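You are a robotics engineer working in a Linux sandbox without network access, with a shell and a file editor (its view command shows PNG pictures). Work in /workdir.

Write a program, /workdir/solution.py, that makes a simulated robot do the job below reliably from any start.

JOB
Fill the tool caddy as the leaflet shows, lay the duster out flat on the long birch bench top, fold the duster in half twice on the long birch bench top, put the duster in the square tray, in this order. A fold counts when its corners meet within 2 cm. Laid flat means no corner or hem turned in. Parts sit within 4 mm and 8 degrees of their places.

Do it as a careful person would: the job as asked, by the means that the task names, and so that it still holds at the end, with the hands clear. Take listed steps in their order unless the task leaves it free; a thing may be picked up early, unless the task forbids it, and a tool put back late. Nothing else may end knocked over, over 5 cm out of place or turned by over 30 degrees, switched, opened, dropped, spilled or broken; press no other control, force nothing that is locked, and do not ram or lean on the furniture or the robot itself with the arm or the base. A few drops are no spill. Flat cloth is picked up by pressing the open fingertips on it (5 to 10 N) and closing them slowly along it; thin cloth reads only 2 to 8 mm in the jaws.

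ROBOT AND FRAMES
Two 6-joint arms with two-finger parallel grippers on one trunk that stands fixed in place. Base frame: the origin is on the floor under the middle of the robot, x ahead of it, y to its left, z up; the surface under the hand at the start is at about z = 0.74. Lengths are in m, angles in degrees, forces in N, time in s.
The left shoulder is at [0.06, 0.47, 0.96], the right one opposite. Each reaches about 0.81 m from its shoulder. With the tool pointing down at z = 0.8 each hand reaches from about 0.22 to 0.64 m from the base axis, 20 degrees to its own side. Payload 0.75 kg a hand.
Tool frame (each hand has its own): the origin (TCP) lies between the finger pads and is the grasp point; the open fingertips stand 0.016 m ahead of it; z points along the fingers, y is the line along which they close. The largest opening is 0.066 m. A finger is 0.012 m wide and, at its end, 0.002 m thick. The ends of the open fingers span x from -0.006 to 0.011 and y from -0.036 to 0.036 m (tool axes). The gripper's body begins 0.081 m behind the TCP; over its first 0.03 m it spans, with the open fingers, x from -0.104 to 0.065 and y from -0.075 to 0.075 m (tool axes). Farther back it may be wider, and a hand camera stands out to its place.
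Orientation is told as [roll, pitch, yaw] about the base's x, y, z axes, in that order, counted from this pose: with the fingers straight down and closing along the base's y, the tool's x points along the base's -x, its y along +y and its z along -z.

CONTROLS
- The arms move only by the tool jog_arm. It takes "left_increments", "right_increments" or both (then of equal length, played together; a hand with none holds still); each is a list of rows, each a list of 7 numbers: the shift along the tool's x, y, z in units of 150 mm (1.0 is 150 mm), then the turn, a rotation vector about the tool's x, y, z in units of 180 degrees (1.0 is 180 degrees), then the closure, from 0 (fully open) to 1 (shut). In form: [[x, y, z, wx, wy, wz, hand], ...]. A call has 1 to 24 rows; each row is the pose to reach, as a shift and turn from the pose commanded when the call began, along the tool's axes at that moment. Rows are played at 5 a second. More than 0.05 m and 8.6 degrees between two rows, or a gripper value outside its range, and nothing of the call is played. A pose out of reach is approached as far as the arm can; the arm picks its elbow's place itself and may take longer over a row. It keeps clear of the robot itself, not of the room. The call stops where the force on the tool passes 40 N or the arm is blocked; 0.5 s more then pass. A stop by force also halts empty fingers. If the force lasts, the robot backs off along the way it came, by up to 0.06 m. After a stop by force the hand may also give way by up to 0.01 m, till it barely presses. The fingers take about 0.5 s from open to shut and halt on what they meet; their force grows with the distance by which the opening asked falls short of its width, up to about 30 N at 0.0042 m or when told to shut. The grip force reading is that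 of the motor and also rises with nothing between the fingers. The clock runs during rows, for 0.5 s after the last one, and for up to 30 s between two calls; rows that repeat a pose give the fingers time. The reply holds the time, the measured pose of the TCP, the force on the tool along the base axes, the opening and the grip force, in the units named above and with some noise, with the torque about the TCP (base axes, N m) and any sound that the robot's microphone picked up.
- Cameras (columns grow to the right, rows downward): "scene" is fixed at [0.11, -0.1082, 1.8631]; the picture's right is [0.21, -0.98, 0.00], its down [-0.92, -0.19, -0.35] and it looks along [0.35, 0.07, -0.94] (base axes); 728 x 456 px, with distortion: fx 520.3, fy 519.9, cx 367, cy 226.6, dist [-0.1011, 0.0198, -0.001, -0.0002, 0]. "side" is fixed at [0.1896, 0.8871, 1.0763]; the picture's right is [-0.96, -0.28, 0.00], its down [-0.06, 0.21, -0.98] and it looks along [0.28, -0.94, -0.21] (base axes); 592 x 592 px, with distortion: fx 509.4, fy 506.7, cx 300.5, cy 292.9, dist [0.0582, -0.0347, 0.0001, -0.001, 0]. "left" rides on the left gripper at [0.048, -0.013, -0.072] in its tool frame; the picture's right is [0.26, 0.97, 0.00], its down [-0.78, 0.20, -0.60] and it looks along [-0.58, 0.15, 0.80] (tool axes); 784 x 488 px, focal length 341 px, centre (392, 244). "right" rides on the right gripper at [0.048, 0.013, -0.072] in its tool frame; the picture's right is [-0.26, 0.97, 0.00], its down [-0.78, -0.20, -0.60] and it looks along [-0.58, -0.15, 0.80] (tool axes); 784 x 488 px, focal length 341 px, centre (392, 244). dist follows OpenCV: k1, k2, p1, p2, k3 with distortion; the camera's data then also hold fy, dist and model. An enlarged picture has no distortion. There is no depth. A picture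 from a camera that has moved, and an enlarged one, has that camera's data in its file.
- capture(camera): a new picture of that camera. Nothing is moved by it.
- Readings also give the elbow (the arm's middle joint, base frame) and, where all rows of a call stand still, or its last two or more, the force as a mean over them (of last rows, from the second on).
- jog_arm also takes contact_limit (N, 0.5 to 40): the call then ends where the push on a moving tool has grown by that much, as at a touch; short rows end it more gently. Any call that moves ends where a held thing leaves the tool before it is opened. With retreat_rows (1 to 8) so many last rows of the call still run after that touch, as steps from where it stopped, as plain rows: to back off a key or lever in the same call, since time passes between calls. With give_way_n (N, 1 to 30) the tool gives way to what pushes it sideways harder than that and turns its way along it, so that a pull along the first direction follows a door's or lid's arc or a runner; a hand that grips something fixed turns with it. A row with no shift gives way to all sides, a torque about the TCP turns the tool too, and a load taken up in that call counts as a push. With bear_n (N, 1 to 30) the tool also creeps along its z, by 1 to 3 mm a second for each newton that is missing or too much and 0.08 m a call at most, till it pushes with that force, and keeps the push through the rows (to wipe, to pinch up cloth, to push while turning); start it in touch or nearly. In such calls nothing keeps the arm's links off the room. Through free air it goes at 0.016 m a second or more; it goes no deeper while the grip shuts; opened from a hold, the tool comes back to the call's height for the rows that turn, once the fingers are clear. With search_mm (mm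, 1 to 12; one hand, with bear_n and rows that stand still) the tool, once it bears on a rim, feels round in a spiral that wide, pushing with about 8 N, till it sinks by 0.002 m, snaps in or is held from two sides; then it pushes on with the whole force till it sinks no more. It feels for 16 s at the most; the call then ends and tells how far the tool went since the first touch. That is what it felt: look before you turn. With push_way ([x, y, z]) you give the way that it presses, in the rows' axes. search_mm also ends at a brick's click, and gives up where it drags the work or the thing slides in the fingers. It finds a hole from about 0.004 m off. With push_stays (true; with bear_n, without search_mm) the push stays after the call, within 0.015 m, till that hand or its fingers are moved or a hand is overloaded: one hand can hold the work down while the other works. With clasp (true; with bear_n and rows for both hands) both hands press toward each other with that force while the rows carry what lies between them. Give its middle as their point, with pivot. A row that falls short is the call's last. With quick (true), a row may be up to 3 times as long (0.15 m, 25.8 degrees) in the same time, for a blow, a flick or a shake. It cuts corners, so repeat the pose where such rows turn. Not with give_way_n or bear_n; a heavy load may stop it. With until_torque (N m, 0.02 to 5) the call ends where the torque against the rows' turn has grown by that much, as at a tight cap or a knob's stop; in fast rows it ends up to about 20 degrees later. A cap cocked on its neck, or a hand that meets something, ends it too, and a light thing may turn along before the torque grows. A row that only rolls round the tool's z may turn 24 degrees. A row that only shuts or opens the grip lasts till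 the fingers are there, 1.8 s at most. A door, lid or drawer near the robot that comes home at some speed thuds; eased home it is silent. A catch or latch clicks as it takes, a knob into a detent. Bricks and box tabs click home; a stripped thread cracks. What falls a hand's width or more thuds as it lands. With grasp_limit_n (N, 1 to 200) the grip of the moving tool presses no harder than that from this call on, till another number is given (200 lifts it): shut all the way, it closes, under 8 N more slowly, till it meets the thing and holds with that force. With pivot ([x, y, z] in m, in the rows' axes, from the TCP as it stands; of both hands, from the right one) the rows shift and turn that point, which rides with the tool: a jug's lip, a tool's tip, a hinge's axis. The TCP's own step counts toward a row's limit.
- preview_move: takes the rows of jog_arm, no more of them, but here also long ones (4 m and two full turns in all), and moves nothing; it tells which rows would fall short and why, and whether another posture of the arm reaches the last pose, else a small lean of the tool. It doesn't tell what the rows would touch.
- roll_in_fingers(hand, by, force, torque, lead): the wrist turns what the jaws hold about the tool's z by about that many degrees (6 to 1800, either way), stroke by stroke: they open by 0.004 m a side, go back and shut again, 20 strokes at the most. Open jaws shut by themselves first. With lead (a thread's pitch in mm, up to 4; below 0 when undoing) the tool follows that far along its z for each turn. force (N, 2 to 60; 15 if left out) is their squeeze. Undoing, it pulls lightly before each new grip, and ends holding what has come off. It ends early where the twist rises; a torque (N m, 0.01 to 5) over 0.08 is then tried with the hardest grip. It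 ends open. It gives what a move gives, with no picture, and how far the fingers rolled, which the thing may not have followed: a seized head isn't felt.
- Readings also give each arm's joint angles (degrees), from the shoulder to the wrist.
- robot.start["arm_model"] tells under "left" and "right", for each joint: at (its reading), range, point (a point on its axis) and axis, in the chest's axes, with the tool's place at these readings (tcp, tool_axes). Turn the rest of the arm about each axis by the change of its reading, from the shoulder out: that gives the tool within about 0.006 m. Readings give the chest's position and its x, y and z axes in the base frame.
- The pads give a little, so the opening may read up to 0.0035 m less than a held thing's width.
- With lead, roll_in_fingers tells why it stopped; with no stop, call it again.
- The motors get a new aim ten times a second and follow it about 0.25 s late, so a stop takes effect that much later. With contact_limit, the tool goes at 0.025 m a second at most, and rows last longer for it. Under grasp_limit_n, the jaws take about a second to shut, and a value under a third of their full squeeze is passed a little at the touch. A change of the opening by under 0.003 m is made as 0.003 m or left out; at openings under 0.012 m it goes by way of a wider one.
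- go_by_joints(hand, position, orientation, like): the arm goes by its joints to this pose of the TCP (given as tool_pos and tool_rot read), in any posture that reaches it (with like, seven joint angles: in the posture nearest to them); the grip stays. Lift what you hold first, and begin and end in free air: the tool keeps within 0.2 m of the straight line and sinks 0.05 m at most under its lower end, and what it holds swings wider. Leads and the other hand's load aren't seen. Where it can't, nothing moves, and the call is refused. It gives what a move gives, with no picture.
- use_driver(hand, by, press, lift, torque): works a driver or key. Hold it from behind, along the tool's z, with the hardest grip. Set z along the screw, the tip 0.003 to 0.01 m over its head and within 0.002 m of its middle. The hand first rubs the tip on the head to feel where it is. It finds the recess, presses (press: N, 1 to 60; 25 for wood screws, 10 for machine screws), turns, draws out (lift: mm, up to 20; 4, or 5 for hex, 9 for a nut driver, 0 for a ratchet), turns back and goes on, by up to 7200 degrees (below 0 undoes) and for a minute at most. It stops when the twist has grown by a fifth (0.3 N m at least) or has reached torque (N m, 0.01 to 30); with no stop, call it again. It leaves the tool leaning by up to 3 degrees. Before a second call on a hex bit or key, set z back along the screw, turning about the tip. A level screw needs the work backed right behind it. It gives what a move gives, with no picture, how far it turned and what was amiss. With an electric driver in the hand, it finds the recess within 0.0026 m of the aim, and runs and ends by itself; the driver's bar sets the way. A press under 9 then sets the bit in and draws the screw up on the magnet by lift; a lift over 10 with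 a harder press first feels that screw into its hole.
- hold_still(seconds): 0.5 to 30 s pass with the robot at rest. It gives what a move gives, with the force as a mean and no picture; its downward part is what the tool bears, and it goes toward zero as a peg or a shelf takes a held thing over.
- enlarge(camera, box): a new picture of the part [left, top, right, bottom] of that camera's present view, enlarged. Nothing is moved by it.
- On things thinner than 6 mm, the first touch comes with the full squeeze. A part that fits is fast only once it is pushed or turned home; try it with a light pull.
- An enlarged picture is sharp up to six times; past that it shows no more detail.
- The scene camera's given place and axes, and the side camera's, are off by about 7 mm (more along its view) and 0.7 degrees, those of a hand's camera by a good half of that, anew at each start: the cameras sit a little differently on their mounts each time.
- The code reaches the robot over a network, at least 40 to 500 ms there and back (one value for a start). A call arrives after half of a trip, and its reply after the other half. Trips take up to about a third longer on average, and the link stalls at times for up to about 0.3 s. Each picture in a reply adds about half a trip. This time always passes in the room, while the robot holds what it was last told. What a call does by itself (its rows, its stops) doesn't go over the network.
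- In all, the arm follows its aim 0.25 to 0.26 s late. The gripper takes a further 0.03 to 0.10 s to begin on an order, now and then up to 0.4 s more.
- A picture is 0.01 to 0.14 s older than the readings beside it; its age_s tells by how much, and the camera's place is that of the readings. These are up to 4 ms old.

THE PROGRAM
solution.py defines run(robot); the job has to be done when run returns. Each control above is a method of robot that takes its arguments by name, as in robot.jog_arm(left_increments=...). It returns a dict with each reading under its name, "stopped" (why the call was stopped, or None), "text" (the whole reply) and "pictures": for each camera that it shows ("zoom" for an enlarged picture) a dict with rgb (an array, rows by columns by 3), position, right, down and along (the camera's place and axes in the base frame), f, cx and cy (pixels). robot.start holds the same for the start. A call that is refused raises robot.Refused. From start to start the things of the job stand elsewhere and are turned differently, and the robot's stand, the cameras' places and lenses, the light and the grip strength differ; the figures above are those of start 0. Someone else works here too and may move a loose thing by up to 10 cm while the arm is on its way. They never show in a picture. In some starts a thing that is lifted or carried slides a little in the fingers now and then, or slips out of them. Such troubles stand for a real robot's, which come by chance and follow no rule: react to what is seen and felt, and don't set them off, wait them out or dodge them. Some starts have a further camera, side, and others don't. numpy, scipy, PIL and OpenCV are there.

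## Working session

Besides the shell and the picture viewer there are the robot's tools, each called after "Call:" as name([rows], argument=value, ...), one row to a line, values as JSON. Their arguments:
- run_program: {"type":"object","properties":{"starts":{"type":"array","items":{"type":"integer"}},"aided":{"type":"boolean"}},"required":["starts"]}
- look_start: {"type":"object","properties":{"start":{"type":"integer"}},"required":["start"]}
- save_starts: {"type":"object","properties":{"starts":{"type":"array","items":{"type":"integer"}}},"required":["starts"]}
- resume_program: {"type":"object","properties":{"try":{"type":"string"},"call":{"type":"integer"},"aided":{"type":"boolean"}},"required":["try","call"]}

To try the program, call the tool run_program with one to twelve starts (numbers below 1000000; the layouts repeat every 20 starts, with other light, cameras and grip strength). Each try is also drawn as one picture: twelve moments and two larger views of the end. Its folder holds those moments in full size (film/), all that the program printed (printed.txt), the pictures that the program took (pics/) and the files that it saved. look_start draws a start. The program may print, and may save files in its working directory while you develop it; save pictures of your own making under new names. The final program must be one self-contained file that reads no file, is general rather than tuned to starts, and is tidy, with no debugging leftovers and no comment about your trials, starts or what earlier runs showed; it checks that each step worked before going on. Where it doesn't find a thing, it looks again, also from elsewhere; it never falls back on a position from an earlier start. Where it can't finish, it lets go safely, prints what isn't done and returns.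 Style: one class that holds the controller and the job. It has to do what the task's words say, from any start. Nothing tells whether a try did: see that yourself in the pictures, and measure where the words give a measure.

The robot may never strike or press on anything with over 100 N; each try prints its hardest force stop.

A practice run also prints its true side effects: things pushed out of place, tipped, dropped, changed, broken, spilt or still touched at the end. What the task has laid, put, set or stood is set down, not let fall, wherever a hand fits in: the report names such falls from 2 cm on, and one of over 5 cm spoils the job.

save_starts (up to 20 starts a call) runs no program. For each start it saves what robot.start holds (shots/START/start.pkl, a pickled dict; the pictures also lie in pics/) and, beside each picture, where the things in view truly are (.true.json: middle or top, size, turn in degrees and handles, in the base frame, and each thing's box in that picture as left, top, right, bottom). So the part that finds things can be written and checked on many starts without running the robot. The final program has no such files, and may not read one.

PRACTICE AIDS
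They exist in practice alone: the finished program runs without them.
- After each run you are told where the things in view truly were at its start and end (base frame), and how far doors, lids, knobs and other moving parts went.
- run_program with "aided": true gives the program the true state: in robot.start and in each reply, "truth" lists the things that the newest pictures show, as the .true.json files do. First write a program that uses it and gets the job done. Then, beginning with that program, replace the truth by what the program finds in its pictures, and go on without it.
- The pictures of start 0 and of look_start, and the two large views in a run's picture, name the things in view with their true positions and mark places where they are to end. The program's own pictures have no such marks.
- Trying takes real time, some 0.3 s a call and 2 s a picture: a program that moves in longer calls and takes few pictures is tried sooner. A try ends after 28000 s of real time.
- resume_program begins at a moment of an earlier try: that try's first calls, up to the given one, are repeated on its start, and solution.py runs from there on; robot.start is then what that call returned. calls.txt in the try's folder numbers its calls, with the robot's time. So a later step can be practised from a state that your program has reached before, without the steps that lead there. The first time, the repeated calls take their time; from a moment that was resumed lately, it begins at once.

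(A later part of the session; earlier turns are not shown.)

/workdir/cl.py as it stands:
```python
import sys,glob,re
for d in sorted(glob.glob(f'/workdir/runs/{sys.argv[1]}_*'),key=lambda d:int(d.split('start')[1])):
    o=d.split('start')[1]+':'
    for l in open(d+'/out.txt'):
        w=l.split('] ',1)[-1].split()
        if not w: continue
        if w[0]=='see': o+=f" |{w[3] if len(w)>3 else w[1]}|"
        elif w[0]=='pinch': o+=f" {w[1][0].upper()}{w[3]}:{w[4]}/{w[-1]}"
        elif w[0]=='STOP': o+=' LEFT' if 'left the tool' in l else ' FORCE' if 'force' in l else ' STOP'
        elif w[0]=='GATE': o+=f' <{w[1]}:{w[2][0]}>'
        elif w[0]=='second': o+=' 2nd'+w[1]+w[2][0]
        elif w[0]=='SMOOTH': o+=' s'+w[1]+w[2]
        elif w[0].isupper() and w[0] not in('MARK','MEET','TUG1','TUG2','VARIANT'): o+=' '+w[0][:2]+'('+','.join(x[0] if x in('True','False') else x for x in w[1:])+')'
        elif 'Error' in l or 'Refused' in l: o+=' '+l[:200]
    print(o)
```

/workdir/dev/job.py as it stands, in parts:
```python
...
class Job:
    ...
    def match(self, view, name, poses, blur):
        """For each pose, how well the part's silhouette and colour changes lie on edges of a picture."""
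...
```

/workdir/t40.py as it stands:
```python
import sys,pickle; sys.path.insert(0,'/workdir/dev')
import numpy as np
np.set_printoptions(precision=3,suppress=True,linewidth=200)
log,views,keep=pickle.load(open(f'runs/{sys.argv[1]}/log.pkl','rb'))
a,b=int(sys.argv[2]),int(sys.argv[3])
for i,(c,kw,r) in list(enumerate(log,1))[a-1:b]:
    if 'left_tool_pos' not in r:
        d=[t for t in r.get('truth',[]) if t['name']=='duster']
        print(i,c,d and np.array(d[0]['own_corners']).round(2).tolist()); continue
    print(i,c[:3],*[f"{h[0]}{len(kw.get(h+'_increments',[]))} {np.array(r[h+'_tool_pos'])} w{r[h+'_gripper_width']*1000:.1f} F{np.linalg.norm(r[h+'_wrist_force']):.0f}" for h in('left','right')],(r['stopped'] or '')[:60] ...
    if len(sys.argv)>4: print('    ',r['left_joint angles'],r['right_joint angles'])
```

View /workdir/v/a.png

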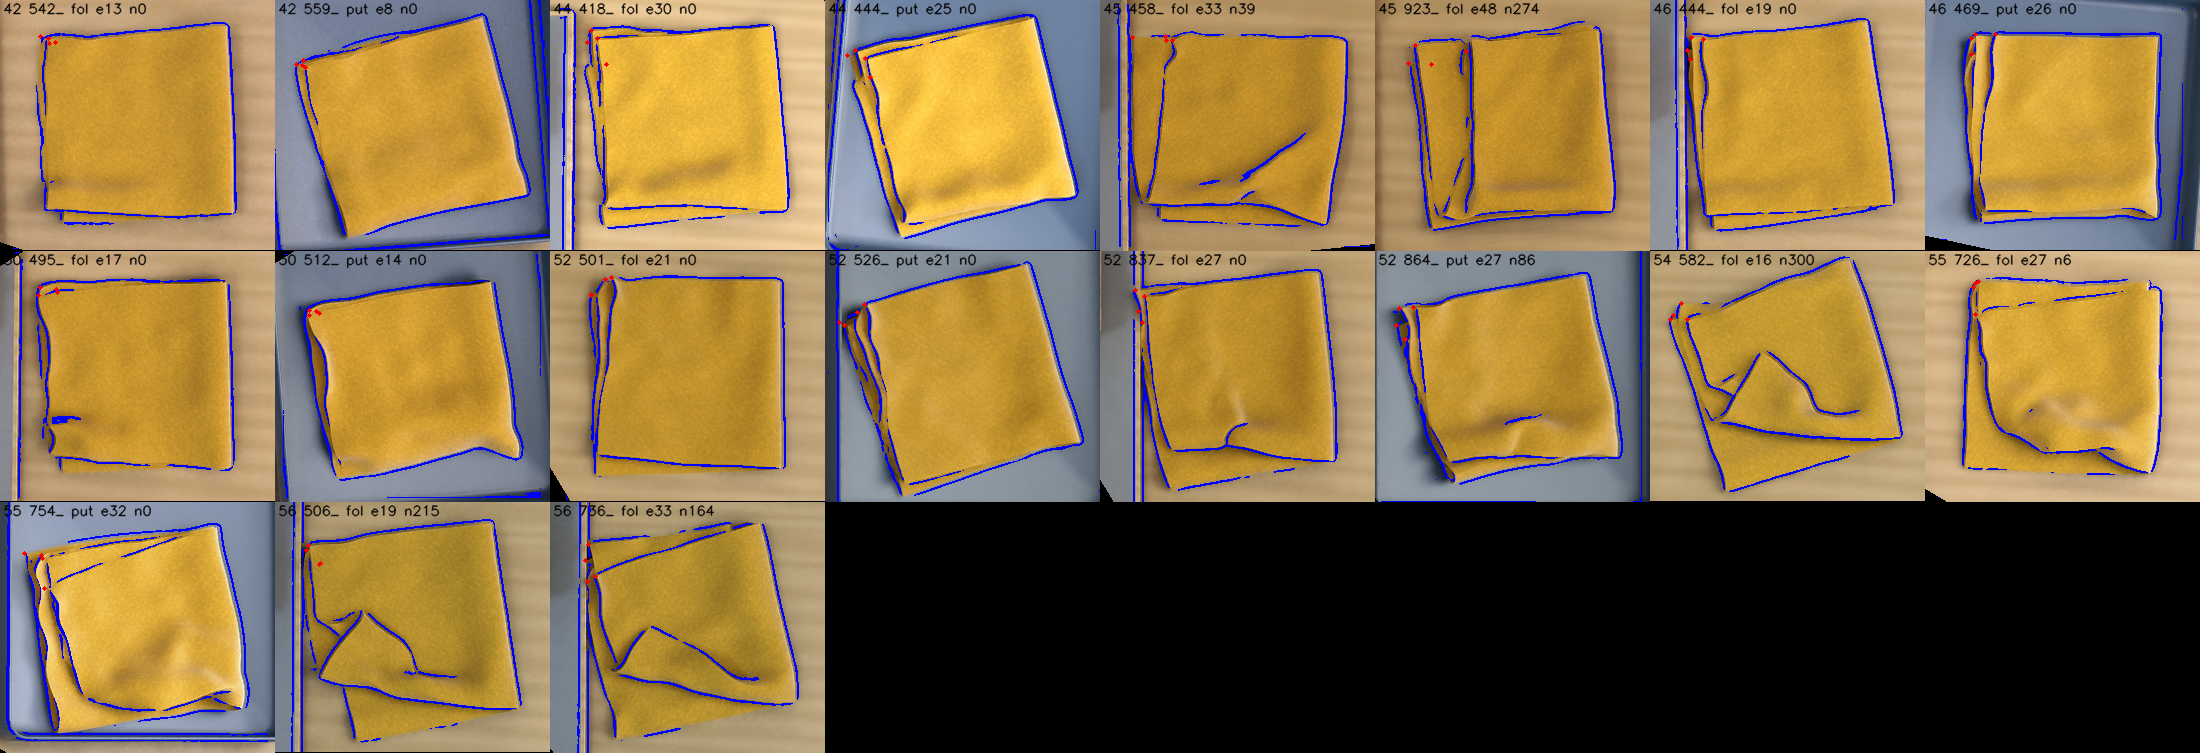

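```bash
cd /workdir; python t40.py 080_start59 700 720 | cut -c1-190; for r in 077 080; do cat runs/${r}_*/out.txt | python -c "
import sys,re
L=F=T=S=0; t0=None; tl=0
for l in sys.stdin:
    m=re.match(r'\[(\d+) (\d+)s \d+r\] (\S+) ?(.*)',l)
    if not m: continue
    n,t,w,r=m.groups(); t=int(t)
    if w=='MARK' and r.startswith('it'):
        if t0 is not None and 0<t-t0<400: T+=t-t0
        t0=t
    if w=='MARK' and r.startswith('flat'): F+=1; T+=t-t0; t0=None
    if w=='MARK' and r.startswith('cal'): t0=None
    L+=w in('DRAG','SPREAD','FETCH'); S+=w=='SMOOTH'
print('$r lays',L,'flats',F,'time',T,'smooths',S,round(T/L),round(L/F,1))"; done; python cl.py 080 | sed 's/  */ /g' | cut -c1-420 | grep -E "^.{0,10}(49|57|59|54)"
```

```text
700 enlarge [[0.48, -0.01, 0.75], [0.45, -0.28, 0.75], [0.29, -0.3, 0.84], [0.28, -0.05, 0.93]]
701 jog l11 [ 0.37  -0.045  0.777] w1.0 F11 r11 [ 0.345 -0.298  0.77 ] w1.4 F7 
702 jog l3 [ 0.371 -0.045  0.772] w23.8 F8 r3 [ 0.346 -0.298  0.77 ] w24.5 F7 
703 jog l5 [ 0.369 -0.043  0.841] w23.8 F4 r5 [ 0.344 -0.298  0.839] w24.5 F5 
704 jog l21 [0.102 0.218 1.041] w23.8 F6 r21 [ 0.101 -0.22   1.034] w24.5 F7 
705 enlarge [[0.31, -0.15, 0.76], [0.18, -0.33, 0.77], [0.1, -0.22, 1.02], [0.21, -0.23, 0.78]]
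706 enlarge [[0.31, -0.15, 0.76], [0.18, -0.33, 0.77], [0.1, -0.22, 1.03], [0.21, -0.23, 0.78]]
707 jog l0 [0.102 0.219 1.04 ] w23.8 F6 r16 [ 0.264 -0.163  0.773] w3.8 F3 
708 jog l0 [0.102 0.22  1.04 ] w23.8 F4 r16 [ 0.29  -0.17   0.758] w66.1 F16 
709 jog l0 [0.102 0.22  1.04 ] w23.8 F4 r7 [ 0.298 -0.172  0.814] w66.1 F4 
710 jog l0 [0.101 0.22  1.04 ] w23.8 F3 r24 [ 0.23  -0.129  0.777] w3.8 F4 
711 jog l0 [0.101 0.22  1.04 ] w23.8 F3 r2 [ 0.226 -0.129  0.772] w3.8 F4 
712 jog l0 [0.101 0.22  1.04 ] w23.8 F2 r16 [ 0.23  -0.105  0.761] w66.1 F24 
713 jog l0 [0.101 0.22  1.04 ] w23.8 F2 r7 [ 0.233 -0.095  0.824] w65.8 F6 
714 jog l0 [0.101 0.22  1.04 ] w23.8 F2 r14 [ 0.098 -0.22   1.04 ] w65.8 F6 
715 enlarge [[0.25, -0.1, 0.06], [0.12, -0.23, 0.0], [0.26, -0.4, 0.0], [0.22, -0.18, 0.0]]
716 enlarge [[0.25, -0.1, 0.06], [0.12, -0.23, 0.0], [0.26, -0.4, 0.0], [0.22, -0.18, 0.0]]
717 enlarge [[0.25, -0.1, 0.06], [0.12, -0.23, 0.0], [0.26, -0.4, 0.0], [0.22, -0.18, 0.0]]
718 enlarge [[0.25, -0.1, 0.06], [0.12, -0.23, 0.0], [0.26, -0.4, 0.0], [0.22, -0.18, 0.0]]
719 enlarge [[0.25, -0.1, 0.06], [0.12, -0.23, 0.0], [0.26, -0.4, 0.0], [0.22, -0.18, 0.0]]
720 enlarge [[0.25, -0.1, 0.06], [0.12, -0.23, 0.0], [0.26, -0.4, 0.0], [0.22, -0.18, 0.0]]
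077 lays 167 flats 19 time 9863 smooths 94 59 8.8
080 lays 206 flats 16 time 10957 smooths 102 53 12.9
49: |0.24| DR(0.9,0.9) R3:54/2.2 |0.3| DR(1.0,0.8) R1:15/2.1 |0.38| SP(1.7,0.3,0.9) LEFT L1:13/2.1 R3:20/0.0 R3:13/1.0 |0.41| SP(1.3,0.1,0.9) L1:40/1.6 R3:11/1.4 |0.53| DR(1.1,0.8) R0:22/1.8 |0.25| DR(0.8,0.6) R3:44/1.9 |0.28| DR(1.1,0.8) LEFT R0:22/1.9 |0.27| DR(0.7,0.7) R1:92/2.4 |0.33| SP(1.8,0.7,0.8) L2:96/1.8 R0:18/1.6 |0.59| DR(0.8,0.8) R0:16/1.8 |0.52| SP(2.0,0.9,0.0) L0:24/1.9 R1:55/1.8 |0.5| DR(0.9,0.9) R0:2
54: |0.26| DR(0.5,0.2) R1:31/8.6 |0.38| DR(1.2,0.8) R3:24/2.0 |0.42| SP(1.9,0.8,1.0) L3:32/4.7 R0:21/1.6 |0.8| s03 |0.8| s33 |0.8| s30 |0.8| SP(1.7,0.7,1.0) L2:20/3.9 R1:16/1.6 |0.83| s12 |0.91| s03 |0.92| s11 |0.92| s10 |0.92| s01 |0.92| SP(0.6,0.0,0.5) L2:93/2.0 R1:13/0.0 LEFT R1:22/0.0 |0.9| SL(56) |0.93| s10 |0.93| s01 |0.93| FE(2.3) LEFT L2:13/2.0 R1:18/2.0 |0.54| |0.54| SP(2.5,0.5,0.9) LEFT L3:22/1.6 R0:20/0.0 
57: |0.27| DR(0.7,0.5) LEFT R2:30/2.1 |0.33| DR(0.5,0.5) R2:16/1.6 |0.31| DR(1.2,0.8) R0:22/10.9 |0.35| SP(1.8,0.8,0.8) L0:19/1.8 R3:12/1.0 |0.96| s03 |0.97| L0:30/1.0 R3:41/1.8 |0.96| L0:19/1.8 R3:27/1.8 |0.47| BA(69) |0.48| |0.48| FA(fold_away) |0.48| DR(0.9,0.8) R1:4/1.8 |0.41| SP(1.8,0.9,0.0) LEFT L0:24/2.1 R3:32/2.1 |0.33| SP(2.7,0.9,0.6) LEFT L0:20/1.6 R2:15/1.8 |0.35| SP(1.6,0.9,1.0) L0:27/11.7 R1:21/1.6 |0.54
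59: |0.27| DR(1.0,0.7) R2:44/1.8 |0.32| DR(1.0,0.8) R0:27/1.8 |0.39| SP(1.9,0.9,0.0) L0:25/2.1 R3:63/0.0 LEFT R3:63/2.1 |0.52| DR(0.9,0.8) R1:16/0.0 R1:16/1.8 |0.49| SP(1.9,0.8,0.0) L1:9/1.8 R3:88/2.1 |0.56| SP(1.2,0.4,0.8) L1:33/1.4 R0:14/1.4 |0.91| SL(51) |0.92| s00 |0.92| s22 |0.91| s23 |0.91| s12 |0.91| SP(2.4,1.0,1.0) L1:18/0.3 R0:13/0.7 |0.28| DR(0.8,1.0) R0:78/0.0 LEFT R0:68/2.4 |0.32| DR(1.1,0.8) R2:15/5.3 |0
```

```bash
cd /workdir/runs/080_start59; ls pics | awk -F_ '$1>=698' | grep png | head -20; python - <<'E'
import cv2,glob,numpy as np
fs=[f for f in sorted(glob.glob('pics/*.png')) if 700<=int(f.split('/')[1].split('_')[0])<=712][:6]
ims=[cv2.resize(cv2.imread(f),(520,420)) for f in fs]
while len(ims)%3: ims.append(ims[0]*0)
cv2.imwrite('/workdir/v/b.png',np.vstack([np.hstack(ims[i:i+3]) for i in range(0,len(ims),3)])); print(fs)
E
```

```text
698_zoom.png
700_zoom.png
705_zoom.png
706_zoom.png
707_zoom.png
720_zoom.png
726_zoom.png
727_zoom.png
732_zoom.png
737_zoom.png
742_zoom.png
750_zoom.png
758_zoom.png
760_zoom.png
762_zoom.png
764_zoom.png
769_zoom.png
770_zoom.png
779_zoom.png
780_zoom.png
['pics/700_zoom.png', 'pics/705_zoom.png', 'pics/706_zoom.png', 'pics/707_zoom.png']
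```

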